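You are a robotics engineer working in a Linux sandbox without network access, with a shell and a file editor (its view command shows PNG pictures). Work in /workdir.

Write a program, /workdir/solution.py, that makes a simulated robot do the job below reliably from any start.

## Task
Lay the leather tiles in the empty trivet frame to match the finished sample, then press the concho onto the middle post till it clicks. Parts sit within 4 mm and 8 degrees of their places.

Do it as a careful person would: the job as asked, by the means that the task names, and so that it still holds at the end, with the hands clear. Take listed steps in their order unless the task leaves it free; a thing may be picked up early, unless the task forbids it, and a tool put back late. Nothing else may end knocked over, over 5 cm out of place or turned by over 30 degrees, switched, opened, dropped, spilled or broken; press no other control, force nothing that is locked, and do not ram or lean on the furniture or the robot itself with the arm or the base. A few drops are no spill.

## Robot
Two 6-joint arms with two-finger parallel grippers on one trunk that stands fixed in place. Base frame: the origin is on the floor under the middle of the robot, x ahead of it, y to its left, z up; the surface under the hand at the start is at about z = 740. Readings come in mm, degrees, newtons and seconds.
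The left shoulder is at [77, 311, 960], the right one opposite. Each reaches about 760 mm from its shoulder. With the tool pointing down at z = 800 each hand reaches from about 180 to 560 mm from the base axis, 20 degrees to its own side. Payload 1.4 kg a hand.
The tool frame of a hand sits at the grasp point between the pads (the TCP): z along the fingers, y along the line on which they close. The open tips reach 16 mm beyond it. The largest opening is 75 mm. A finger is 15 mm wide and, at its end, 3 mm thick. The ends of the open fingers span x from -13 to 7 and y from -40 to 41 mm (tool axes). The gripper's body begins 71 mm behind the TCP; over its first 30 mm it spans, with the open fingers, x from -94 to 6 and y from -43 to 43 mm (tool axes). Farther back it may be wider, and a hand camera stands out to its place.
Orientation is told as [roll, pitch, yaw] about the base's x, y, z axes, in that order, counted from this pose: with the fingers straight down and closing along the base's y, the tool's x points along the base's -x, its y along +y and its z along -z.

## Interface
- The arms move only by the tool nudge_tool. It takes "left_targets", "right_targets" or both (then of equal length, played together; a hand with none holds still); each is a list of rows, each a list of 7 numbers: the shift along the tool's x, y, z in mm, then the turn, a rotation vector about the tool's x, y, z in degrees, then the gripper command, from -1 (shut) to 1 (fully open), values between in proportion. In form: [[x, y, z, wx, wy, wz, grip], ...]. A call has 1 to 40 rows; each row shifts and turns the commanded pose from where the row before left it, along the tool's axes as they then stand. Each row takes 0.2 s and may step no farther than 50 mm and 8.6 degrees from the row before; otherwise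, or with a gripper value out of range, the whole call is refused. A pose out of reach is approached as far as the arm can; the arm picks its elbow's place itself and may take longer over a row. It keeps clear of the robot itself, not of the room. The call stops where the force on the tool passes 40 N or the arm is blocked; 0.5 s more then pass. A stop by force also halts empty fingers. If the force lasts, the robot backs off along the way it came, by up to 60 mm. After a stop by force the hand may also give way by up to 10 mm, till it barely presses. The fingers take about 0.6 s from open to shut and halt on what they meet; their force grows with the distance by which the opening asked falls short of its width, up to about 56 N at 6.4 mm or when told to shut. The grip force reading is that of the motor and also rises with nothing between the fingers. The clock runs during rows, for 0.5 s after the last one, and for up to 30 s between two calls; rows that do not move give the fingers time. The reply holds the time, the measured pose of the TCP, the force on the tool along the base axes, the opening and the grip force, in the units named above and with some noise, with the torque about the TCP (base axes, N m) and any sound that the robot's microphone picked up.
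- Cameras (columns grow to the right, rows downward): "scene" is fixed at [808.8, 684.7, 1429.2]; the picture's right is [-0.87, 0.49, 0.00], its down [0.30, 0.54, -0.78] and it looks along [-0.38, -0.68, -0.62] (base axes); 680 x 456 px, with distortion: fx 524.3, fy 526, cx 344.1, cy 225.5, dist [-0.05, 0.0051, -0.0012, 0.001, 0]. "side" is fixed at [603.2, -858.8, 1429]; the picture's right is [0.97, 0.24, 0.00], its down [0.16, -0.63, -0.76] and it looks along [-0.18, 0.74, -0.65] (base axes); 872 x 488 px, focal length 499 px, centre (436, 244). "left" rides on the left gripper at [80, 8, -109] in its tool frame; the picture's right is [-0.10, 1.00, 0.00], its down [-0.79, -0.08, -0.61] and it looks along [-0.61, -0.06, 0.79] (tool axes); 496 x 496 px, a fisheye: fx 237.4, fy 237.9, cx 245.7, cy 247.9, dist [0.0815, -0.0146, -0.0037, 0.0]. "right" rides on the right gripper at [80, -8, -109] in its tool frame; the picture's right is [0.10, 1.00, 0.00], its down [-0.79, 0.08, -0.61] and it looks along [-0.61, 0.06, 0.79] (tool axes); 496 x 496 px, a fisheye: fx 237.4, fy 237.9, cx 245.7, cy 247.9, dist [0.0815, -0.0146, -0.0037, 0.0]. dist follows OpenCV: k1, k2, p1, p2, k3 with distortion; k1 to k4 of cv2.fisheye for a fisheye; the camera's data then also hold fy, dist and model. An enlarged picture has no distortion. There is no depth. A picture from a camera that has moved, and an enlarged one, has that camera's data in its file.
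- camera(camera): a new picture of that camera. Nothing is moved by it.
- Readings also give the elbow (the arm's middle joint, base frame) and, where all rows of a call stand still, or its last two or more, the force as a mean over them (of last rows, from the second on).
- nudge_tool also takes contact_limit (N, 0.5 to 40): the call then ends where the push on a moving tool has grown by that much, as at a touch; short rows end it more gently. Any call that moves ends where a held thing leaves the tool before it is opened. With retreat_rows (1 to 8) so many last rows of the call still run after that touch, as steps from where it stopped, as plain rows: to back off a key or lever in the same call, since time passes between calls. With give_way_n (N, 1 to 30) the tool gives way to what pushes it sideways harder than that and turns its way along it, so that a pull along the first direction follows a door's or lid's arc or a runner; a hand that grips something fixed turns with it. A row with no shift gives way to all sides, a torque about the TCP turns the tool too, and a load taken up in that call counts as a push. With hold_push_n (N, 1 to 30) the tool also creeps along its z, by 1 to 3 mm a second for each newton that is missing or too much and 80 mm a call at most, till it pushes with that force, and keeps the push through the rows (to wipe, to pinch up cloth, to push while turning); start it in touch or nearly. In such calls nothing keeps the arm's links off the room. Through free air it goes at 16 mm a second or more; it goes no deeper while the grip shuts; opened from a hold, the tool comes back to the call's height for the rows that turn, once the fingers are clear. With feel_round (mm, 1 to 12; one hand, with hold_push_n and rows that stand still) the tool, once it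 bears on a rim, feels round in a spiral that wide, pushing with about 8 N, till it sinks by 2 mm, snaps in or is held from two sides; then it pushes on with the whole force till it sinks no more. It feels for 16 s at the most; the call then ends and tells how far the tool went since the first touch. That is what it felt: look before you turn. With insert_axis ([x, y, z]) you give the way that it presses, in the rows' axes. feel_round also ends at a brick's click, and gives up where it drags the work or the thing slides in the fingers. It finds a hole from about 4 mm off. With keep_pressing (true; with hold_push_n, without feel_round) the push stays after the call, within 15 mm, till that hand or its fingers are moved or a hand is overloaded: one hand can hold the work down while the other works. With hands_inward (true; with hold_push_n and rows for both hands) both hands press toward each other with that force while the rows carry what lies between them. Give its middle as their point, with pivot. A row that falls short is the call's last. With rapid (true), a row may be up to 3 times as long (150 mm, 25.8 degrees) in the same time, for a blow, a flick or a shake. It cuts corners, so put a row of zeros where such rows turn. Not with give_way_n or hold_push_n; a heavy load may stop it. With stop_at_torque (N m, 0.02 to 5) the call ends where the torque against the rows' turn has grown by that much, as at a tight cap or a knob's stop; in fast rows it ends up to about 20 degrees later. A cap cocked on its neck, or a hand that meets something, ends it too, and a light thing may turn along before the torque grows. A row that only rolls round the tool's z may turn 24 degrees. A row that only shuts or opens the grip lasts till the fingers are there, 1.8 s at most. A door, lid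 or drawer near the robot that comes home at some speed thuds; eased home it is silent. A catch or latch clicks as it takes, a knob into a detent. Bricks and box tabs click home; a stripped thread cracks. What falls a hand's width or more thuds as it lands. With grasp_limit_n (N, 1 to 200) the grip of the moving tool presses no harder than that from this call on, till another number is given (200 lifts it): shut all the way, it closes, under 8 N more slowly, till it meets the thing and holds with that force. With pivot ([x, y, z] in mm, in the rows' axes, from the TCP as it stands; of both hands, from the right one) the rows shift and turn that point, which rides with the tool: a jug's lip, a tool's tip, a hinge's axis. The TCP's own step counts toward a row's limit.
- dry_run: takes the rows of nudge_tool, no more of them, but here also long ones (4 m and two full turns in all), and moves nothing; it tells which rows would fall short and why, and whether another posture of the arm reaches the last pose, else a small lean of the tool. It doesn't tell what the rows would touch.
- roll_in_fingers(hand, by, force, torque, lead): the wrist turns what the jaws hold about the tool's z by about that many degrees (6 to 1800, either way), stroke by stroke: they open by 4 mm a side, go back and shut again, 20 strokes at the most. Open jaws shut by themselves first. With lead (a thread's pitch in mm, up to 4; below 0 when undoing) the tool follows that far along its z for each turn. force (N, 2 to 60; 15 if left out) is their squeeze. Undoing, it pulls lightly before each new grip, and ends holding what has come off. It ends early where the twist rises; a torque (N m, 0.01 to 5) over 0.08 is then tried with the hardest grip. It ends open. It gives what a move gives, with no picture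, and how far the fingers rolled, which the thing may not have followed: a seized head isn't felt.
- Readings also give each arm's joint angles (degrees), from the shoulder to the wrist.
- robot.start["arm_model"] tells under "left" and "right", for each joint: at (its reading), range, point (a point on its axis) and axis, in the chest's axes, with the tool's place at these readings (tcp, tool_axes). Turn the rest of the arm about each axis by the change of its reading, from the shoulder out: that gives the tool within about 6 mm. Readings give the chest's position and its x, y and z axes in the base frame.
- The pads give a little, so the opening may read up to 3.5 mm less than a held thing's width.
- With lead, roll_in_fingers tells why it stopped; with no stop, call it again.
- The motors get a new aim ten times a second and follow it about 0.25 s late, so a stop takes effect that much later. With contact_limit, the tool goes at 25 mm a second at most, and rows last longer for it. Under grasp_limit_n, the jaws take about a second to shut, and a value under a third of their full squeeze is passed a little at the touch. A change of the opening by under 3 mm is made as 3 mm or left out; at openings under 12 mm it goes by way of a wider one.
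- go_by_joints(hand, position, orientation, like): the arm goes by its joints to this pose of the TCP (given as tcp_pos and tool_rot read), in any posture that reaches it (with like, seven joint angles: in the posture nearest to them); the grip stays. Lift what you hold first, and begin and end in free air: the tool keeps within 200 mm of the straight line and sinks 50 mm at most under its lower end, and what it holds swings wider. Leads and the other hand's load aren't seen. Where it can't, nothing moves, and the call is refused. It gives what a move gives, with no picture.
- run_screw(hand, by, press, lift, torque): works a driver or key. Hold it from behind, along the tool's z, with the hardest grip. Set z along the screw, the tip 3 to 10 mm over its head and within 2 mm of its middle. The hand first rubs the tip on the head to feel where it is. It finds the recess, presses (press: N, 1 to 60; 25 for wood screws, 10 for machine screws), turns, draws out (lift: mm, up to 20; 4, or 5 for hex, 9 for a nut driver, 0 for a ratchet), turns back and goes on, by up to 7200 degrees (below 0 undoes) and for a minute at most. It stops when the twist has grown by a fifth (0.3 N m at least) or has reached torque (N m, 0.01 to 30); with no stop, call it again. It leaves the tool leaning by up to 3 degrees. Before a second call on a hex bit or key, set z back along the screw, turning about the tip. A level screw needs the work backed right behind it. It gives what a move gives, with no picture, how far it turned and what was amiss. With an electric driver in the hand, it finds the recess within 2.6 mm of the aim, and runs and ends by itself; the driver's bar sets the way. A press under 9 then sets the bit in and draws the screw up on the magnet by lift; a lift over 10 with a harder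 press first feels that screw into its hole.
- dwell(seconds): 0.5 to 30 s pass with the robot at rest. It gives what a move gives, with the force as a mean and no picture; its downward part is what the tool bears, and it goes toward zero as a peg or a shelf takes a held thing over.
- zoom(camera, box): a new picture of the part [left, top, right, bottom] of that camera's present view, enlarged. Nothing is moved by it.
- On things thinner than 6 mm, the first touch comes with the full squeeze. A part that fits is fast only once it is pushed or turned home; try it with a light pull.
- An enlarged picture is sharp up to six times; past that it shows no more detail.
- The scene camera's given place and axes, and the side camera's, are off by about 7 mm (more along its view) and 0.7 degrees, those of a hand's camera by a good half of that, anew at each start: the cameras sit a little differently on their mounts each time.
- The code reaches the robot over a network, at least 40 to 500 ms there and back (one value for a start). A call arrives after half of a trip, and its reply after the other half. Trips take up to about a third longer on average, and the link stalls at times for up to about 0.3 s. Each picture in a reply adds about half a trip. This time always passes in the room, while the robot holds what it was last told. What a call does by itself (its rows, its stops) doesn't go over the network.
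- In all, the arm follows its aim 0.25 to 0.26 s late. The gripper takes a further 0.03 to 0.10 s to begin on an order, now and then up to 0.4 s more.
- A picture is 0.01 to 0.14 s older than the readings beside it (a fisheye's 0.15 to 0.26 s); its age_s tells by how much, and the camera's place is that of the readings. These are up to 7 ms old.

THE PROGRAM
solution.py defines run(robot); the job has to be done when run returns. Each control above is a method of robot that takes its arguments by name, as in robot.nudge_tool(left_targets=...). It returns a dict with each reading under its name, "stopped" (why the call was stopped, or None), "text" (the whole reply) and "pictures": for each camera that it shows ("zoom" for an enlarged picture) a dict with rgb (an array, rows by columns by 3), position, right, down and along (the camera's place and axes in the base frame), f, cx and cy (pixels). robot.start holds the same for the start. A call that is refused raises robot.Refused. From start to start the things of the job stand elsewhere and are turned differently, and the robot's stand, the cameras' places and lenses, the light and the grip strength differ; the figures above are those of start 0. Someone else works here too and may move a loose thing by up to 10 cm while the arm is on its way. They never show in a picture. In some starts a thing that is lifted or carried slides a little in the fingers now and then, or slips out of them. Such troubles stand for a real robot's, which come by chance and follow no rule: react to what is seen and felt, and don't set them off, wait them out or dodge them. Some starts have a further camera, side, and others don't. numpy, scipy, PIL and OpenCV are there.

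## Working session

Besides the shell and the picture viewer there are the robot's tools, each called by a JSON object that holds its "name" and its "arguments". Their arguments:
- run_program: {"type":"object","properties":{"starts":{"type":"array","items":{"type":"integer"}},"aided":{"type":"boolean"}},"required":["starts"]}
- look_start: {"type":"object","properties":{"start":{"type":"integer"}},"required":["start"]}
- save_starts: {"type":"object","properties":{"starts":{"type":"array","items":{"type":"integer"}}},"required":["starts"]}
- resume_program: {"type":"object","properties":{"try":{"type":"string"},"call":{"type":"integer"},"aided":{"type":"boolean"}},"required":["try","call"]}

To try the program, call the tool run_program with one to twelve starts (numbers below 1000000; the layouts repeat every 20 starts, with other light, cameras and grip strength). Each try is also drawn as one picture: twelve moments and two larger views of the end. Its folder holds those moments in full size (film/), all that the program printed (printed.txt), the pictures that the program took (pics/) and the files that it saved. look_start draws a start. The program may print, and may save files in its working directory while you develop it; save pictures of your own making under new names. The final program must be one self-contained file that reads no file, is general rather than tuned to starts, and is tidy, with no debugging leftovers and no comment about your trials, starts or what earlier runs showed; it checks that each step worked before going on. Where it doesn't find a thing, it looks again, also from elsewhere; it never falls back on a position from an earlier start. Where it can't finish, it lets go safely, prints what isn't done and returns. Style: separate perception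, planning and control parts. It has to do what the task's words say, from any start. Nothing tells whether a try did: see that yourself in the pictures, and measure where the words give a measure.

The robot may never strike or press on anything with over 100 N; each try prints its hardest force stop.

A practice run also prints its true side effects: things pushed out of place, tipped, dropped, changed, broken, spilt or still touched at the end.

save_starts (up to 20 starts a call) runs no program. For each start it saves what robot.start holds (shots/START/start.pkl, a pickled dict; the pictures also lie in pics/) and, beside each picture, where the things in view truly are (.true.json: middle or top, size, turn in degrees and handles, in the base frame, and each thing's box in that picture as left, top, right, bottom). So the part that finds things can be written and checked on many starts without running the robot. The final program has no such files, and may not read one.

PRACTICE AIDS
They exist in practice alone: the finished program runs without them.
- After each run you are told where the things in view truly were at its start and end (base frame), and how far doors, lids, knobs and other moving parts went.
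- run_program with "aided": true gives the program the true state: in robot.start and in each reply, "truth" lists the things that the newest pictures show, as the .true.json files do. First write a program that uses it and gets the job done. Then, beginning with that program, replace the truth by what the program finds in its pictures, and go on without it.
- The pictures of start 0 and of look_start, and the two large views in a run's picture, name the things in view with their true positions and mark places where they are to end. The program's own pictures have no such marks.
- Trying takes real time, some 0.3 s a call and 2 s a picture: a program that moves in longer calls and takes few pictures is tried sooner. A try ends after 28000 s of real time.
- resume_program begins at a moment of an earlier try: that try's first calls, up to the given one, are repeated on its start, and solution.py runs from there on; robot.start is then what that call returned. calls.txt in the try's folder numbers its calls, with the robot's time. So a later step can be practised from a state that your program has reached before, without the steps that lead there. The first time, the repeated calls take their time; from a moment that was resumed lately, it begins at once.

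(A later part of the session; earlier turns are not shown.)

```bash
cd /workdir && cat src/10_geometry.py src/20_arm.py
```

```text
"""Lays the leather tiles in the trivet frame like the sample and presses the concho on.

Lengths are in mm and angles in degrees. Poses are 4 x 4 matrices. The arms' readings are only
roughly true, so all close work is steered by the hand cameras: the tiles' stitches, the frame's
rim and the fingertips are measured in the same camera.
"""
import collections
import contextlib
import functools
import itertools
from dataclasses import dataclass, replace

import cv2
import numpy as np
from scipy.optimize import least_squares, linear_sum_assignment, minimize
from scipy.sparse.csgraph import connected_components
from scipy.spatial import cKDTree
from scipy.spatial.transform import Rotation

# ======================================================================================
# Geometry
# ======================================================================================

FINGERS_DOWN = np.diag([-1.0, 1.0, -1.0])
WAYS = np.column_stack([np.cos(np.arange(16) * np.pi / 8), np.sin(np.arange(16) * np.pi / 8)])


def pose(rotation=None, position=(0, 0, 0)):
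    result = np.eye(4)
    if rotation is not None:
        result[:3, :3] = rotation
    result[:3, 3] = position
    return result


def inverse(place):
    return pose(place[:3, :3].T, -place[:3, :3].T @ place[:3, 3])


def turn(vector):
    return cv2.Rodrigues(np.radians(np.asarray(vector, float)))[0]


def turn_of(rotation):
    return np.degrees(Rotation.from_matrix(rotation).as_rotvec())


def nearest_rotation(matrix):
    left, _, right = np.linalg.svd(matrix)
    return left @ right


def shift(x=0.0, y=0.0, z=0.0):
    return pose(position=(x, y, z))


def upright(x, y, z, yaw=0.0):
    return pose(turn([0, 0, yaw]), (x, y, z))


def motion(vector):
    """The pose that a shift and a rotation vector, six numbers, stand for."""
    return pose(turn(vector[3:]), vector[:3])


def leaning(yaw, pitch):
    """The tool's rotation with the fingers down, swung forward by pitch and turned by yaw."""
    return turn([0, 0, yaw]) @ turn([0, -pitch, 0]) @ FINGERS_DOWN


def between(first, second):
    """The shift and the rotation vector that lead from one pose to another, in the first's axes."""
    step = inverse(first) @ second
    return np.concatenate([step[:3, 3], turn_of(step[:3, :3])])


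def carry(place, points):
    return np.asarray(points, float) @ place[:3, :3].T + place[:3, 3]


def at_height(points, z=0.0):
    points = np.asarray(points, float)
    return np.column_stack([points[:, :2], np.broadcast_to(z, len(points))])


def yaw_of(place):
    return np.degrees(np.arctan2(place[1, 0], place[0, 0]))


def tilt_of(place):
    return np.degrees(np.arccos(np.clip(place[2, 2], -1, 1)))


def levelled(place, z=None):
    return upright(place[0, 3], place[1, 3], place[2, 3] if z is None else z, yaw_of(place))


def wrap(angle, period=360.0):
    return (angle + period / 2) % period - period / 2


def headings(angles):
    return np.column_stack([np.cos(np.radians(angles)), np.sin(np.radians(angles))])


def apart(first, second):
    """How far two poses' origins are from each other, seen from above."""
    return float(np.hypot(*(first[:2, 3] - second[:2, 3])))


def square(half):
    return np.array([[half, half], [-half, half], [-half, -half], [half, -half]], float)


# ======================================================================================
# The parts
# ======================================================================================

CELL = 45.0                          # side of a square or diamond of the pattern
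FIELD = CELL * (1 + 0.5 ** 0.5)      # half width of the pattern
JOINT = 0.6                          # a tile's edge lies this far inside its cell
SEAM = 3.6                           # and its stitches this far
STITCH_PITCH = 3.6
CORNER_RADIUS = 1.5
TILE_THICKNESS = 11.0
LOOSE_TOP = 760.0                    # expected height of the top of a tile on the board
FRAME_RISE = 8.2                     # a laid tile's top is this much higher
RIM_INNER, RIM_OUTER, RIM_ROUNDING = 77.6, 90.1, 1.3
RIM_TOP, RIM_FOOT, POST_TOP = -3.8, -19.2, 9.8     # in the frame, 0 is the laid tiles' top
POST_RADIUS = 2.5
BOARD = LOOSE_TOP - TILE_THICKNESS
SAMPLE_HALF_WIDTH = 105.0
CONCHO_RADIUS = 12.0
CONCHO_RINGS = CONCHO_RADIUS * np.array([[0.8, -0.033], [0.9, 0.0], [1.0, -0.085]])  # radius, height
CONCHO_THICKNESS = 6.6               # from the crest of its border down
CONCHO_TOP = 762.0                   # expected height of that crest where it lies ready
CONCHO_SEAT = 7.2                    # its height in the frame once it is home
CONCHO_CATCH = 8.3                   # and on the post before it clicks


class Shape:
    """A kind of tile. Its axes sit on its top, in the point that is equally far from all sides."""

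    def __init__(self, name, sides, radius, symmetry, thread, thickness=TILE_THICKNESS):
        self.name, self.symmetry, self.thread, self.thickness = name, symmetry, thread, thickness
        self.normals = headings(sides)
        self.seam = radius - SEAM
        self.edge = radius - JOINT
        self.loop = self.corners(self.seam)
        self.outline = self.corners(self.edge)
        cores = self.corners(self.edge - CORNER_RADIUS)
        self.border = cores[(WAYS @ cores.T).argmax(1)] + CORNER_RADIUS * WAYS
        lengths = np.linalg.norm(self.loop - np.roll(self.loop, 1, 0), axis=1)
        self.stitches = lengths.sum() / STITCH_PITCH

    def corners(self, radius):
        pairs = zip(self.normals, np.roll(self.normals, -1, 0))
        return np.array([np.linalg.solve([a, b], [radius, radius]) for a, b in pairs])

    def beyond(self, points, radius):
        """How far points lie outside each side of the shape, if that is drawn with this radius."""
        return points[..., :2] @ self.normals.T - radius


DIAMOND = Shape('diamond', [67.5, 112.5, 247.5, 292.5], CELL * 0.5 ** 1.5, 180, +1)
SQUARE = Shape('square', [0, 90, 180, 270], CELL / 2, 90, +1)
TRIANGLE = Shape('triangle', [45, 180, 315], CELL * (1 - 0.5 ** 0.5), 360, -1)
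SHAPES = (DIAMOND, SQUARE, TRIANGLE)
CORK = 'cork'                        # the colour of a tile that lies face down
CONCHO = Shape('concho', range(0, 360, 15), CONCHO_RADIUS + JOINT, 15, 0, CONCHO_THICKNESS)


@dataclass(eq=False)
class Part:
    """A tile or the concho, or a place for one."""
    shape: Shape
    pose: np.ndarray
    colour: str = ''
    quality: float = 0.0

    def is_like(self, other):
        return self.shape is other.shape and self.colour == other.colour

    def placed(self, place):
        return Part(self.shape, place, self.colour, self.quality)

    def symmetries(self):
        return [self.pose @ upright(0, 0, 0, yaw) for yaw in range(0, 360, self.shape.symmetry)]

    def pose_near(self, place):
        """Of the poses that leave the tile looking the same, the one turned most like another."""
        return max(self.symmetries(), key=lambda own: own[:3, 0] @ place[:3, 0])


def pattern():
    """The sixteen places of the eight-pointed star, in the frame's axes."""
    star = [Part(DIAMOND, upright(0, 0, 0, 22.5 + 45 * k) @ shift(CELL * np.cos(np.pi / 8)))
            for k in range(8)]
    quarters = [upright(0, 0, 0, 90 * k) for k in range(4)]
    corner, side = FIELD - CELL / 2, FIELD - TRIANGLE.seam - SEAM
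    return (star + [Part(SQUARE, quarter @ shift(corner, corner)) for quarter in quarters]
            + [Part(TRIANGLE, quarter @ upright(side, 0, 0, 180)) for quarter in quarters])


# ======================================================================================
# The arms
# ======================================================================================

JOINTS = [0, 1, 3, 4, 5, 6]          # the entries of the readings that are real joints
HOME = np.array([0.0, 0.0, 90.0, 90.0, 90.0, 0.0])   # arm straight ahead, fingers down
LEAST_ELBOW = 17.0                   # any straighter, and the arm has no reach to spare
FULL_OPENING = 75.0
TIP = 16.0                           # the fingers end this far beyond the TCP
TIP_HALF_WIDTH = 5.0


class Arm:
    """Kinematics: a turntable, three parallel joints, and a wrist of two crossing axes."""

    def __init__(self, start, side):
        model = start['arm_model'][side]
        chest = pose(np.array(start['chest axes']).T, start['chest position'])
        self.low, self.high = np.array(model['range'])[JOINTS].T
        self.low[2] = LEAST_ELBOW
        self.at = np.array(model['at'])[JOINTS]
        self.points = carry(chest, np.array(model['point'])[JOINTS])
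        axes = np.array(model['axis'])[JOINTS] @ chest[:3, :3].T
        self.axes = axes / np.linalg.norm(axes, axis=1)[:, None]
        self.tool = chest @ pose(nearest_rotation(np.array(model['tool_axes']).T), model['tcp'])
        self.points, axes, self.tool = self.links(HOME)
        self.axes, self.at = np.rint(axes), HOME
        self.base = self.points[0, :2]
        self.wrist = np.array([self.points[5, 0], self.base[1], self.points[4, 2]])

    def links(self, joints):
        """A point and the axis of each joint, and the tool's pose."""
        moved, points, axes = np.eye(4), [], []
        for point, axis, angle in zip(self.points, self.axes, joints - self.at):
            points.append(carry(moved, point))
            axes.append(moved[:3, :3] @ axis)
            rotation = turn(axis * angle)
            moved = moved @ pose(rotation, point - rotation @ point)
        return np.array(points), np.array(axes), moved @ self.tool

    def forward(self, joints):
        return self.links(joints)[2]

    def solve(self, target):
        """The joint angles, elbow up, for a pose of the tool; None if the arm is too short."""
        moved = target @ inverse(self.tool)
        wrist = carry(moved, self.wrist)
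        x, y = wrist[:2] - self.base
        swing = np.arctan2(y, x)
        rest = turn([0, 0, -np.degrees(swing)]) @ moved[:3, :3]
        pitch = np.arctan2(rest[0, 2], rest[2, 2])
        lean = -np.arcsin(np.clip(rest[1, 2], -1, 1))
        roll = np.arctan2(rest[1, 0], rest[1, 1])
        shoulder, elbow, hinge, home = (p[2] + 1j * p[0] for p in (*self.points[1:4], self.wrist))
        upper, fore = elbow - shoulder, hinge - elbow
        goal = wrist[2] + 1j * (self.base[0] + np.hypot(x, y))
        goal = goal - (home - hinge) * np.exp(1j * pitch) - shoulder
        cosine = (abs(goal) ** 2 - abs(upper) ** 2 - abs(fore) ** 2) / (2 * abs(upper * fore))
        if abs(cosine) > 1:
            return None
        bend = np.arccos(cosine) - np.angle(fore / upper)
        lift = np.angle(goal / (upper + fore * np.exp(1j * bend)))
        angles = np.degrees([swing, lift, bend, pitch - lift - bend, lean, roll])
        return HOME + wrap(angles) * self.axes.sum(1)

    def slack(self, joints):
        """How many degrees the joints are from their nearest end; the elbow's count half."""
        if joints is None:
            return -np.inf
        return min(((joints - self.low) / [1, 1, 2, 1, 1, 1]).min(), (self.high - joints).min())


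def read_pose(reply, side):
    rotation = Rotation.from_euler('xyz', reply[side + '_tool_rot'], degrees=True).as_matrix()
    return pose(rotation @ FINGERS_DOWN, reply[side + '_tcp_pos'])


def read_camera(data):
    axes = np.array([data['right'], data['down'], data['along']]).T
    return pose(nearest_rotation(axes), data['position'])


class TrueArm:
    """An arm as it truly stands: its base, its joints' zeros and its camera are a little off."""

    SPREAD = np.array([10, 4, 12, 0.3, 1.0, 0.3, 0.3, 1.0, 0.3, 4, 2, 3, 0.4, 0.4, 0.4])
    PIVOT = np.array([400.0, 0.0, 800.0])

    def __init__(self, start, side):
        self.ideal = Arm(start, side)
        self.given_mount = inverse(read_pose(start, side)) @ read_camera(start['pictures'][side])
        self.tip_mount = self.given_mount
        self.set_errors(np.zeros(len(self.SPREAD)))

    def set_errors(self, errors):
        self.errors, self.zeros = errors, errors[6:12]
        self.stand = shift(*self.PIVOT) @ motion(errors[:6]) @ shift(*-self.PIVOT)
        tips = shift(TIP_HALF_WIDTH, 0, TIP)
        self.mount = tips @ pose(turn(errors[12:])) @ inverse(tips) @ self.tip_mount

    def set_tip_mount(self, mount):
        self.tip_mount = mount
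        self.set_errors(self.errors)

    def tool(self, joints):
        return self.stand @ self.ideal.forward(joints + self.zeros)

    def camera(self, joints):
        return self.tool(joints) @ self.mount

    def joints_for(self, tool):
        joints = self.ideal.solve(inverse(self.stand) @ tool)
        return None if joints is None else joints - self.zeros

    def slack(self, tool):
        return self.ideal.slack(self.joints_for(tool))

    def gradients(self, joints, point):
        """How a point and the axes that ride with the camera move with each of the errors."""
        points, axes, tool = self.ideal.links(joints + self.zeros)
        tips = self.stand @ tool @ shift(TIP_HALF_WIDTH, 0, TIP)
        points = np.vstack([[self.PIVOT] * 3, carry(self.stand, points), [tips[:3, 3]] * 3])
        axes = np.vstack([np.eye(3), axes @ self.stand[:3, :3].T, tips[:3, :3].T])
        turning = np.hstack([np.cross(axes, point - points) * np.pi / 180, axes])
        return np.vstack([np.eye(3, 6), turning]).T


@dataclass
class Sighting:
    """A thing's pose in the axes of an arm's camera, and its height if it lies level."""
    arm: TrueArm
    joints: np.ndarray
    seen: np.ndarray
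    thing: object
    height: float = None

    def place(self):
        return self.arm.camera(self.joints) @ self.seen


def calibrate(arms, sightings):
    """Finds the arms' errors that make all sightings of level things agree."""
    sightings = [sighting for sighting in sightings if sighting.height is not None]
    marks = {sighting.thing: levelled(sighting.place(), sighting.height) for sighting in sightings}
    things, size = list(marks), len(TrueArm.SPREAD)
    spread = np.concatenate([*[TrueArm.SPREAD] * len(arms), [1e3] * 3 * len(things)])
    noise = np.array([1.0, 1.0, 0.6, 0.4, 0.4, 0.35])
    for tolerance in (60.0, 20.0, 8.0, 5.0, 5.0):
        state = np.concatenate([*[arm.errors for arm in arms], np.zeros(3 * len(things))])
        system, pull = np.diag(spread ** -2.0), state * spread ** -2.0
        for sighting in sightings:
            place, due = sighting.place(), marks[sighting.thing]
            misfit = np.concatenate([(place - due)[:3, 3], turn_of(place[:3, :3] @ due[:3, :3].T)])
            rows = np.hstack([sighting.arm.gradients(sighting.joints, place[:3, 3]),
                              -np.eye(6)[:, [0, 1, 5]]])
            misfit, rows = misfit / noise, rows / noise[:, None]
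            weight = 1 / (1 + misfit @ misfit / tolerance ** 2) ** 2
            columns = np.r_[size * arms.index(sighting.arm) + np.arange(size),
                            size * len(arms) + 3 * things.index(sighting.thing) + np.arange(3)]
            system[np.ix_(columns, columns)] += weight * rows.T @ rows
            pull[columns] += weight * rows.T @ misfit
        state = state - np.linalg.solve(system, pull)
        for index, arm in enumerate(arms):
            arm.set_errors(state[index * size:(index + 1) * size])
        for thing, (x, y, yaw) in zip(things, state[size * len(arms):].reshape(-1, 3)):
            marks[thing] = shift(x, y) @ marks[thing] @ upright(0, 0, 0, yaw)
```

```bash
cd /workdir && cat src/30_perception.py
```

```text
# ======================================================================================
# Perception
# ======================================================================================

class Picture:
    """A camera picture with the pose that its camera is believed to have had."""

    def __init__(self, data, camera_pose, joints=None):
        self.rgb = np.ascontiguousarray(data['rgb'], np.uint8)
        self.pose, self.joints = camera_pose, joints
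        self.focal = np.array([data['f'], data.get('fy', data['f'])])
        self.centre = np.array([data['cx'], data['cy']]) - 0.5
        self.fisheye = data['dist'] if data.get('model') == 'fisheye' else None

    def grey(self):
        return self.rgb.astype(np.float32) @ np.float32([0.35, 0.5, 0.15])

    def tones(self):
        """Each pixel's brightness and its yellowness, which tells pale wood from the rim in any light."""
        colours = cv2.GaussianBlur(self.rgb.astype(np.float32), (0, 0), 1.3)
        return np.dstack([cv2.GaussianBlur(self.grey(), (0, 0), 0.7),
                          np.log(colours + 8) @ np.float32([-0.5, 1, -0.5])])

    def pixels(self, points):
        """Where points, given in the camera's axes, show."""
        side, depth = points[..., :2], points[..., 2]
        if self.fisheye is None:
            scale = 1 / np.maximum(depth, 1e-3)
        else:
            radius = np.hypot(side[..., 0], side[..., 1]) + 1e-9
            angle = np.arctan2(radius, depth)
            scale = angle * np.polyval([*self.fisheye[::-1], 1], angle ** 2) / radius
        return self.centre + self.focal * side * scale[..., None]

    def rays(self, pixels):
        """The lines of sight, in the camera's axes, of pixels of an enlarged picture."""
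        return at_height((pixels - self.centre) / self.focal, 1.0)

    def inside(self, pixels, border=2):
        size = np.array(self.rgb.shape[1::-1])
        return ((pixels >= border) & (pixels <= size - 1 - border)).all(-1)

    def sample(self, pixels, image=None):
        pixels = np.clip(pixels, -10, 10000).astype(np.float32)
        return cv2.remap(self.rgb if image is None else image, pixels[..., 0], pixels[..., 1],
                         cv2.INTER_CUBIC, borderMode=cv2.BORDER_REPLICATE)

    def top_view(self, plane, low, high, step, image=None):
        """The picture redrawn on a patch of a pose's xy plane (rows: x), and what of it is seen."""
        local = (inverse(self.pose) @ plane).astype(np.float32)
        xs, ys = (np.arange(a, b, step, dtype=np.float32) for a, b in zip(low, high))
        points = xs[:, None, None] * local[:3, 0] + ys[None, :, None] * local[:3, 1] + local[:3, 3]
        pixels = self.pixels(points)
        return self.sample(pixels, image), self.inside(pixels)

    def footprint(self, plane, reach):
        """The bounds of what an enlarged picture shows of a plane within reach of its origin."""
        corners = (square(0.5) + 0.5) * self.rgb.shape[1::-1]
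        points, _ = meet(inverse(plane) @ self.pose, self.rays(corners))
        return np.maximum(points[:, :2].min(0), -reach), np.minimum(points[:, :2].max(0), reach)


def meet(camera, rays, height=0.0):
    """Where the rays of a camera meet a level plane, and their slopes (run per unit of rise)."""
    directions = rays @ camera[:3, :3].T
    slopes = directions / np.minimum(directions[:, 2:], -0.05)
    return camera[:3, 3] + slopes * np.reshape(height - camera[2, 3], (-1, 1)), slopes


def line_gradients(points, slopes, normals):
    """How the distances of met points from lines change as the thing with the lines moves."""
    lever = np.column_stack([normals, -(normals * slopes[:, :2]).sum(1)])
    return -np.hstack([lever, np.cross(points, lever) * np.pi / 180])


@dataclass
class Stitches:
    """Lines of sight to stitches (camera axes), their thread (+1 light, -1 dark), their ground."""
    rays: np.ndarray
    thread: np.ndarray
    ground: np.ndarray

    def __getitem__(self, which):
        return Stitches(self.rays[which], self.thread[which], self.ground[which])

    def __len__(self):
        return len(self.thread)


def find_stitches(picture, plane, reach):
    """Finds small light and dark dashes near a plane, within reach of its origin."""
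    step = 0.25
    low, high = picture.footprint(plane, reach)
    if (high - low).min() < 10:
        return Stitches(np.zeros((0, 3)), np.zeros(0), np.zeros((0, 3)))
    view, seen = picture.top_view(plane, low, high, step, np.log(picture.grey() + 15) * 85 - 228)
    view = cv2.GaussianBlur(view, (0, 0), 1.2)
    ground = cv2.medianBlur(np.clip(view, 0, 255).astype(np.uint8), 17).astype(np.float32)
    relief = view - cv2.GaussianBlur(ground, (0, 0), 1.5)
    seen = cv2.erode(seen.astype(np.uint8), np.ones((17, 17)), borderValue=0) > 0
    ring = np.rint(7 * WAYS).astype(int)
    patch = np.array(list(itertools.product(range(-5, 6), repeat=2)))
    patch = patch[np.hypot(*patch.T) < 5.6]
    spots, threads = [], []
    for thread in (1, -1):
        signal = relief * thread
        smooth = cv2.GaussianBlur(signal, (0, 0), 1.3)
        peaks = np.argwhere((smooth >= cv2.dilate(smooth, np.ones((9, 9)))) & (smooth > 4) & seen)
        drop = (thread * (view[tuple(peaks.T)] - view[tuple((peaks[:, None] + ring).T)])).min(0)
        clear = drop > np.maximum(0.3 * signal[tuple(peaks.T)], 4)
        peaks, drop = peaks[clear], drop[clear]
        if len(peaks):
            strongest = [drop[near].max() for near in cKDTree(peaks).query_ball_point(peaks, 32)]
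            peaks = peaks[drop > 0.35 * np.array(strongest)]
        weights = signal[tuple((peaks[:, None] + patch).T)].T
        weights = np.maximum(weights - 0.5 * signal[tuple(peaks.T)][:, None], 0)
        spots.append(peaks + weights @ patch / weights.sum(1)[:, None])
        threads.append(np.full(len(peaks), thread))
    rays = carry(inverse(picture.pose) @ plane, at_height(low + step * np.vstack(spots)))
    grounds = np.zeros((0, 3))
    if len(rays):
        beside = rays[:, None] + at_height(ring * step) @ plane[:3, :3].T @ picture.pose[:3, :3]
        grounds = np.median(picture.sample(picture.pixels(beside)), axis=1)
    return Stitches(rays / np.linalg.norm(rays, axis=1)[:, None], np.concatenate(threads), grounds)


def seam_offsets(shape, camera, rays):
    """For a camera in a tile's axes: the rays' offsets from the seam, gradients, corner distances."""
    points, slopes = meet(camera, rays)
    offsets = shape.beyond(points, shape.seam)
    ranked = np.sort(offsets, axis=1)
    gradients = line_gradients(points, slopes, shape.normals[offsets.argmax(1)])
    return ranked[:, -1], gradients, -ranked[:, -2]


def fit_tile(shape, guess, camera, stitches, scales=(2, 1, 0.5, 0.25, 0.12, 0.08, 0.08)):
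    """Fits a tile's seam to stitches in all six degrees of freedom. Returns it and its stitches."""
    rays = stitches.rays
    place = guess
    for scale in scales:
        offsets, gradients, corner = seam_offsets(shape, inverse(place) @ camera, rays)
        weights = (stitches.thread == shape.thread) / (1 + (offsets / scale) ** 2) ** 2
        weights = weights * np.where(corner > 1.5, 1, 0.3 * (scale > 0.3))
        damping = np.diag([0.01, 0.01, 0.03, 0.01, 0.01, 0.002]) * scale ** 2
        weighted = gradients.T * weights
        place = place @ motion(-np.linalg.solve(weighted @ gradients + damping, weighted @ offsets))
    local = inverse(place) @ camera
    offsets, _, corner = seam_offsets(shape, local, rays)
    own = (np.abs(offsets) < np.where(corner > 1.5, 0.22, 0.6)) & (stitches.thread == shape.thread)
    sides = shape.beyond(meet(local, rays[own])[0], shape.seam).argmax(1)
    counts = np.bincount(sides, minlength=len(shape.normals))
    quality = own.sum() / shape.stitches if counts.min() >= 2 and local[2, 3] > 20 else 0.0
    colour = colour_of(shape, stitches.ground[own]) if quality else ''
    return Part(shape, place, colour, quality), own


def colour_of(shape, grounds):
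    if shape is not DIAMOND:
        return ''
    red, green, blue = np.median(grounds, axis=0)
    return 'red' if red > 0.6 * green + 0.4 * blue + 0.08 * red else 'teal'


def first_guesses(shape, points):
    """Places and turns of a shape, in the plane, that suit a loop of points best."""
    yaws = np.arange(0, shape.symmetry, 7.5)
    sides = np.degrees(np.arctan2(shape.normals[:, 1], shape.normals[:, 0]))
    guesses = []
    for yaw in yaws:
        normals = headings(sides + yaw)
        reach = points @ normals.T
        extent = np.sort(reach, axis=0)[-3]
        *centre, radius = np.linalg.lstsq(at_height(normals, 1.0), extent, rcond=None)[0]
        misfit = np.abs((reach - normals @ centre).max(1) - radius)
        guesses.append((np.minimum(misfit, 2.5).mean() + 0.2 * abs(radius - shape.seam),
                        centre, yaw, radius / shape.seam))
    return sorted(guesses, key=lambda guess: guess[0])[:2]


def find_tiles(stitches, camera, height):
    """Finds all tiles whose stitches are seen, lying roughly level at about this height."""
    points, _ = meet(camera, stitches.rays, height)
    tiles, free = [], np.ones(len(points), bool)
    for link, thread in itertools.product((5.2, 9.0), (1, -1)):
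        chosen = np.flatnonzero(free & (stitches.thread == thread))
        if len(chosen) < 15:
            continue
        tree = cKDTree(points[chosen])
        _, labels = connected_components(tree.sparse_distance_matrix(tree, link), directed=False)
        for label in np.flatnonzero(np.bincount(labels) >= 15):
            loop = points[chosen[labels == label], :2]
            if np.ptp(loop, axis=0).max() > 95:
                continue
            near = np.flatnonzero(free & (np.hypot(*(points[:, :2] - loop.mean(0)).T) < 50))
            fits = []
            for shape in (shape for shape in SHAPES if shape.thread == thread):
                for misfit, centre, yaw, size in first_guesses(shape, loop):
                    if misfit < 2.2 and 0.7 < size < 1.4:
                        spot = camera[:3, 3] + ([*centre, height] - camera[:3, 3]) / size
                        scales = (2, 2, 1.5, 1, 1, 0.5, 0.5, 0.25, 0.15, 0.1, 0.1)
                        fits.append(fit_tile(shape, upright(*spot, yaw), camera, stitches[near],
                                             scales))
            fits = [fit for fit in fits if fit[0].quality > 0.6 and tilt_of(fit[0].pose) < 42]
            if fits:
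                tile, own = max(fits, key=lambda fit: fit[0].quality - tilt_of(fit[0].pose) / 300)
                tiles.append(tile)
                free[near[own]] = False
    return tiles


def match_tile(picture, shape, guess):
    """Measures a tile that is close to a guessed pose; its quality is 0 if it isn't there."""
    stitches = find_stitches(picture, guess, 55)
    fits = [fit_tile(shape, guess, picture.pose, stitches)[0]]
    if fits[0].quality < 0.6:
        fits += find_tiles(stitches, picture.pose, guess[2, 3])
    fits = [fit.placed(fit.pose_near(guess)) for fit in fits
            if fit.shape is shape and np.linalg.norm((fit.pose - guess)[:3, 3]) < 12]
    return max(fits, key=lambda fit: fit.quality, default=Part(shape, guess))


def fit_patch(shape, unlike, centre, step):
    """Lays a shape's outline round a patch, near a pixel of a map of how unlike the patch things are.

    Returns how well it fits, its pixel, its yaw, and some pixels well within it.
    """
    along = np.linspace(np.roll(shape.outline, 1, 0), shape.outline, 14)[2:-2]
    offsets = centre + np.array(list(itertools.product(range(-30, 31, 2), repeat=2)))

    def pixels(points, yaw):
        return np.rint(points.reshape(-1, 2) @ turn([0, 0, -yaw])[:2, :2] / step).astype(int)

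    fits = []
    for yaw in range(0, shape.symmetry, 4):
        inner, outer = (unlike[tuple((pixels(along + side * shape.normals, yaw) + offsets[:, None]).T)]
                        for side in (-1.4, 1.4))
        score = np.tanh(np.maximum((outer - inner) / 0.025, -0.5)).mean(0)
        fits.append((score.max(), offsets[score.argmax()], yaw))
    quality, pixel, yaw = max(fits, key=lambda fit: fit[0])
    return quality, pixel, yaw, tuple((pixel + pixels(np.linspace(0.2 * along, 0.8 * along, 9), yaw)).T)


def find_overturned(picture, plane, reach, shapes):
    """Finds tiles with their cork side up in a plane: tan, blotchy patches of the right outline."""
    step, window, margin = 0.7, np.ones((15, 15)), 90
    low, high = picture.footprint(plane, reach)
    if not shapes or (high - low).min() < 40:
        return []
    low = low - margin * step
    view, seen = picture.top_view(plane, low, high + margin * step, step)
    view = cv2.GaussianBlur(np.log(view.astype(np.float32) + 8), (0, 0), 1.0)
    hues = view - 0.85 * view.mean(2, keepdims=True)
    red, green, blue = cv2.split(view)
    tan = seen & (abs(red - green - 0.27) < 0.13) & (green - blue > 0.25) & (green > 3.8)
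    plain = cv2.erode(tan.astype(np.uint8), window) * (
        cv2.morphologyEx(green, cv2.MORPH_GRADIENT, window) < 0.32)
    blotches = cv2.morphologyEx(green, cv2.MORPH_BLACKHAT, np.ones((7, 7)))
    blotchy = cv2.blur(cv2.blur(blotches, (13, 13)) * plain, (5, 5))
    peaks = (blotchy >= cv2.dilate(blotchy, np.ones((41, 41)))) & (blotchy > 0.01)
    tiles = []
    for row, column in np.argwhere(peaks[margin:-margin, margin:-margin])[:20] + margin:
        cork = hues[row - 5:row + 6, column - 5:column + 6].mean((0, 1))
        unlike = np.where(seen, np.linalg.norm(hues - cork, axis=2), 0)
        for shape in shapes:
            quality, pixel, yaw, within = fit_patch(shape, unlike, np.array([row, column]), step)
            if (quality > 0.85 and np.percentile(blotches[within], 75) > 0.016
                    and np.ptp(np.percentile(green[within], [3, 97])) < 0.3):
                tiles.append(Part(shape, plane @ upright(*low + step * pixel, 0, yaw), CORK, quality))
    return sorted(tiles, key=lambda tile: -tile.quality)[:1]


def settled(tile, camera, height):
    """A tile moved along its line of sight, of which its distance is least sure, to lie level."""
    spot, _ = meet(camera, carry(inverse(camera), [tile.pose[:3, 3]]), height)
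    return tile.placed(upright(*spot[0], yaw_of(tile.pose)))


def hidden_by(tile, camera, rays):
    """Which of a camera's rays pass through a tile, or close by it."""
    local = inverse(tile.pose) @ camera
    gaps = [tile.shape.beyond(meet(local, rays, depth)[0], tile.shape.edge).max(1)
            for depth in np.linspace(0, -tile.shape.thickness, 4)]
    return np.min(gaps, axis=0) < 2.5


def read_sample(stitches, camera, raised):
    """Finds the pattern that some raised tiles belong to. Returns its pose and its tiles' colours."""
    slots = pattern()
    for tile, slot in itertools.product(raised, (slots[0], slots[1], slots[8], slots[12])):
        for place in tile.symmetries() if tile.shape is slot.shape else ():
            centre = place @ inverse(slot.pose)
            centre = centre @ upright(0, 0, 0, -90 * round(yaw_of(centre) / 90))
            fits = [fit_tile(other.shape, centre @ other.pose, camera, stitches)[0] for other in slots]
            found = [fit.quality > 0.45 and apart(fit.pose, centre @ other.pose) < 8
                     for fit, other in zip(fits, slots)]
            if all(found[:8]) and sum(found[8:]) >= 5:
                return centre, [fit.colour for fit in fits]
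    return None


def spot_frame(picture):
    """Looks for a dark square rim with pale wood on both sides. Returns a score and its pose."""
    step, reach = 2.0, 380.0
    ahead = picture.pose[:3, 3] + 150 * picture.pose[:3, 2]
    best = (-np.inf, None)
    for yaw in np.arange(-45, 45, 3.0):
        plane = upright(*ahead[:2], LOOSE_TOP + FRAME_RISE + RIM_TOP, yaw)
        view, seen = picture.top_view(plane, [-reach] * 2, [reach] * 2, step, picture.grey())
        view = np.where(seen & (view > 8), np.log(np.maximum(view, 0) + 15), 0).astype(np.float32)
        sides = []
        for axis, sign in itertools.product((0, 1), (1, -1)):
            bands = cv2.blur(view, (64, 3) if axis == 0 else (3, 64))
            inner, rim, outer = (np.roll(bands, -sign * round(radius / step), axis)
                                 for radius in (66, 84, 106))
            sides.append(np.minimum(inner, outer) - np.where(rim > 2.5, rim, 10))
        score = np.sort(sides, axis=0)[:2].mean(0)
        row, column = np.unravel_index(score.argmax(), score.shape)
        if score.max() > best[0]:
            best = (score.max(), plane @ shift(row * step - reach, column * step - reach, -RIM_TOP))
    return best


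def rim_lines(camera):
    """The rim's edges that stand against pale wood from here: normal, radius, height, rounding."""
    lines = []
    for normal in SQUARE.normals:
        out = camera[:2, 3] @ normal
        if out < RIM_OUTER - 3:
            lines.append((*normal, RIM_OUTER - RIM_ROUNDING, RIM_TOP - RIM_ROUNDING, RIM_ROUNDING))
        elif out > RIM_OUTER + 15:
            lines.append((*normal, RIM_OUTER, RIM_FOOT, 0))
        if out > RIM_INNER + 3:
            lines.append((*-normal, -RIM_INNER - RIM_ROUNDING, RIM_TOP - RIM_ROUNDING, RIM_ROUNDING))
        elif out < RIM_INNER - 15:
            lines.append((*-normal, -RIM_INNER, -TILE_THICKNESS, 0))
    return np.array(lines)


def trace_rim(picture, camera, reach, covers):
    """Finds points of the rim's edges near where they are due. Returns their lines and rays."""
    lines = rim_lines(camera)
    along = np.tile(np.arange(-70, 71, 2.0), len(lines))
    lines = np.repeat(lines, len(along) // len(lines), axis=0)
    normals = at_height(lines[:, :2])
    tangents = np.cross([0, 0, 1], normals)
    due = at_height(normals * (lines[:, 2] + lines[:, 4])[:, None] + tangents * along[:, None],
                    lines[:, 3] + 0.5 * lines[:, 4])
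    step, wide = 0.2, 25
    across = step * np.arange(-round(reach / step) - wide, round(reach / step) + wide + 1)
    points = due[:, None] + normals[:, None] * across[:, None]
    pixels = [picture.pixels(carry(inverse(camera), points + side * tangents[:, None]))
              for side in (-0.6, 0, 0.6)]
    profile = np.mean([picture.sample(strip, picture.tones) for strip in pixels], axis=0)
    rim, dark, pale, wood = (profile[:, wide + k:len(across) - wide + k] for k in (-wide, -2, 2, wide))
    rise, borders = (pale - dark)[..., 0], (wood - rim)[..., 1] > 0.04
    index, peak = np.arange(len(due)), (rise * borders)[:, 1:-1].argmax(1) + 1
    before, top, after = (rise[index, peak + k] for k in (-1, 0, 1))
    offset = step * (after - before) / np.maximum(4 * top - 2 * (before + after), 1e-6)
    rays = carry(inverse(camera), due + normals * (across[peak + wide] + offset)[:, None])
    good = (top >= np.maximum(before, after)) & (top > 3 + 0.05 * pale[index, peak, 0])
    good &= borders[index, peak] & picture.inside(pixels[1]).all(1)
    for tile in covers:
        good &= ~hidden_by(tile, camera, rays)
    return lines[good], rays[good]


def rim_offsets(camera, lines, rays):
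    points, slopes = meet(camera, rays, lines[:, 3])
    run = (slopes[:, :2] * lines[:, :2]).sum(1)
    offsets = (points[:, :2] * lines[:, :2]).sum(1) - lines[:, 2] - lines[:, 4] * np.hypot(1, run)
    return offsets, line_gradients(points, slopes, lines[:, :2]), np.hypot(1, run)


@dataclass
class FrameFit:
    """The frame's pose, the laid tiles' poses in it, and how many points bear each side out."""
    pose: np.ndarray
    places: list
    sides: np.ndarray
    stitches: int


def fit_frame(picture, guess, stitches, laid, others, doubt=3.0):
    """Fits the frame, and the tiles that lie flat in it, to a picture; other tiles may cover it."""
    frame, places = guess, [tile.pose for tile in laid]
    due = levelled(guess, LOOSE_TOP + FRAME_RISE)
    trust = np.concatenate([np.array([doubt, doubt, 1.5, 0.4, 0.4, doubt / 3]) ** -2.0,
                            np.full(3 * len(laid), 2.0)])
    for tile in others:
        stitches = stitches[~hidden_by(tile, picture.pose, stitches.rays)]
    for reach in (2 * doubt, 4, 2, 1.2):
        scale = reach / 4
        covers = laid + [tile.placed(inverse(frame) @ tile.pose) for tile in others]
        lines, rays = trace_rim(picture, inverse(frame) @ picture.pose, reach, covers)
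        for _ in range(3):
            camera = inverse(frame) @ picture.pose
            system = np.diag(trust)
            pull = trust * np.concatenate([between(due, frame)] + [
                between(tile.pose, place)[[0, 1, 5]] for tile, place in zip(laid, places)])
            offsets, gradients, stretch = rim_offsets(camera, lines, rays)
            weights = np.where(lines[:, 4] > 0, 1, 0.3) / (1 + (offsets / stretch / scale) ** 2) ** 2
            weights = weights / stretch ** 2
            system[:6, :6] += (gradients.T * weights) @ gradients
            pull[:6] += (gradients.T * weights) @ offsets
            fitting = lines[np.abs(offsets) < 0.4 * stretch]
            sewn = 0
            for index, (tile, place) in enumerate(zip(laid, places)):
                offsets, gradients = laid_offsets(tile.placed(place), camera, stitches)
                weights = 1 / scale ** 2 / (1 + (offsets / scale) ** 2) ** 2
                columns = np.r_[0:6, 6 + 3 * index:9 + 3 * index]
                system[np.ix_(columns, columns)] += (gradients.T * weights) @ gradients
                pull[columns] += (gradients.T * weights) @ offsets
                sewn += np.sum(np.abs(offsets) < 0.2)
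            step = -np.linalg.solve(system, pull)
            frame = frame @ motion(step[:6])
            places = [place @ upright(x, y, 0, yaw)
                      for place, (x, y, yaw) in zip(places, step[6:].reshape(-1, 3))]
    sides = ((fitting[:, :2] * fitting[:, 2:3]) @ SQUARE.normals.T > 1).sum(0)
    return FrameFit(frame, places, sides, sewn)


def search_frame(picture, guess, stitches, laid, others, doubt=3.0):
    """Fits the frame from all round a guess, since seams and edges can pass for their neighbours."""
    fits = [fit_frame(picture, guess @ shift(x, y), stitches, laid, others, doubt)
            for x, y in itertools.product(1.8 * doubt * np.array([0, -1, 1]), repeat=2)]
    best = max(fits, key=lambda fit: fit.sides.sum() + fit.stitches)
    return fit_frame(picture, best.pose, stitches, laid, others)


def laid_offsets(tile, camera, stitches):
    """The offsets of a laid tile's stitches, and their gradients for the frame and for the tile."""
    points, slopes = meet(camera, stitches.rays)
    beyond = tile.shape.beyond(carry(inverse(tile.pose), points), tile.shape.seam)
    ranked = np.sort(beyond, axis=1)
    own = (np.abs(ranked[:, -1]) < 3) & (ranked[:, -2] < -1.5) & (stitches.thread == tile.shape.thread)
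    normals = tile.shape.normals[beyond[own].argmax(1)] @ tile.pose[:2, :2].T
    offsets, gradients, _ = seam_offsets(tile.shape, inverse(tile.pose) @ camera, stitches.rays[own])
    return offsets, np.hstack([line_gradients(points[own], slopes[own], normals),
                               gradients[:, [0, 1, 5]]])


def spot_concho(picture, plane, reach):
    """Looks for a grey disc amid wood or leather. Returns a score and its pose."""
    step = 1.0
    low, high = picture.footprint(plane, reach)
    if (high - low).min() < 40:
        return 0.0, plane
    view, seen = picture.top_view(plane, low, high, step)
    red, green, blue = cv2.split(np.log(cv2.blur(view, (3, 3)).astype(np.float32) + 8))
    colourfulness = np.where(seen, np.hypot(blue - red + 0.1, 1.5 * (green - red + 0.04)), np.nan)
    inside, outside = (np.sort([np.roll(colourfulness, offset, (0, 1))
                                for offset in np.rint(WAYS * radius / step).astype(int)], axis=0)
                       for radius in (7, 17))
    score = np.where(np.isnan(outside[-1]), 0, np.nan_to_num(outside[2] - inside[-4]))
    spot = low + step * np.array(np.unravel_index(score.argmax(), score.shape))
    return score.max(), plane @ shift(*spot)


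def fit_concho(picture, guess, doubt):
    """Fits the rings of the concho's border to a picture. Returns the concho."""
    image = cv2.GaussianBlur(np.log(picture.rgb.astype(np.float32) + 15), (0, 0), 1.0)
    spokes = np.tile(headings(np.arange(0, 360, 6)), (len(CONCHO_RINGS), 1))
    radii, heights = np.repeat(CONCHO_RINGS, len(spokes) // len(CONCHO_RINGS), axis=0).T

    def contrast(place, width, offsets=np.zeros((1, 3)), widening=0.0):
        rings = [at_height(spokes * (radii + widening + side)[:, None], heights) + offsets[:, None]
                 for side in (-width, width)]
        inner, outer = (picture.sample(picture.pixels(carry(inverse(picture.pose) @ place, ring)), image)
                        for ring in rings)
        return np.sqrt(np.linalg.norm(outer - inner, axis=-1))

    steps = np.arange(-doubt, doubt + 0.1, 0.35)
    offsets = at_height(list(itertools.product(steps, steps)))
    place = guess @ shift(*offsets[contrast(guess, 0.3, offsets).mean(1).argmax()])
    sight = (inverse(place) @ picture.pose)[:3, 3]
    ways = np.diag([0.3, 0.3, 0, 2, 2, 0])[:5]
    ways[2, :3] = 2 * sight / np.linalg.norm(sight)
    for width in (0.4, 0.25, 0.15):
        best = minimize(lambda step: -contrast(place @ motion(step @ ways), width).mean(), np.zeros(5),
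                        method='Nelder-Mead', options={'initial_simplex': np.eye(6, 5, -1),
                                                       'xatol': 0.03, 'fatol': 1e-4})
        place = place @ motion(best.x @ ways)
    quality = np.mean(contrast(place, 0.15) > 1.15 * contrast(place, 0.15, widening=0.6))
    return Part(CONCHO, place, quality=quality)


def find_fingertip(pictures, inward):
    """The line of sight to a finger's foremost inner corner; inward is +1 if it faces right.

    The pictures show the same dark finger before different grounds.
    """
    red = np.max([picture.rgb[:, ::inward, 0] for picture in pictures], axis=0)
    red = cv2.GaussianBlur(red.astype(np.float32), (0, 0), 1.0)
    dark, light = np.median(red[-60:, 140:220]), np.median(red[:130])
    labels = cv2.connectedComponents((red < 0.6 * dark + 0.4 * light).astype(np.uint8))[1]
    finger = labels == labels[-30, 180]
    top = finger.any(1).argmax()
    if light < 1.6 * dark or not 40 < top < len(red) - 120:
        return None
    rows, columns = top + np.arange(18, 60), []
    for row in rows:
        edge = np.flatnonzero(finger[row])[-1]
        run = red[row, edge - 5:edge + 7]
        if len(run) < 12 or run[-1] < 1.4 * run[0]:
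            return None
        columns.append(edge + 6.5 - np.sum((run - run[0]) / (run[-1] - run[0])))
    line = np.polyfit(rows, columns, 1)
    if np.std(columns - np.polyval(line, rows)) > 0.4 or not 40 < finger[top + 30].sum() < 62:
        return None
    column = np.polyval(line, top)
    corner = [column if inward > 0 else red.shape[1] - 1 - column, top]
    return pictures[0].rays(np.array([corner]))[0]


def mount_from_fingertips(given, rays):
    """The camera's pose on the hand that puts both open fingertips where they were seen."""
    tips = np.array([[TIP_HALF_WIDTH, side * FULL_OPENING / 2, TIP] for side in (-1, 1)])

    def misfit(change):
        points = carry(inverse(given @ motion(change)), tips)
        offsets = (points - rays * points[:, 2:])[:, :2]
        return np.concatenate([offsets.ravel() / 0.1, change[:3] / 5, change[3:] / 0.4])

    return given @ motion(least_squares(misfit, np.zeros(6)).x)
```

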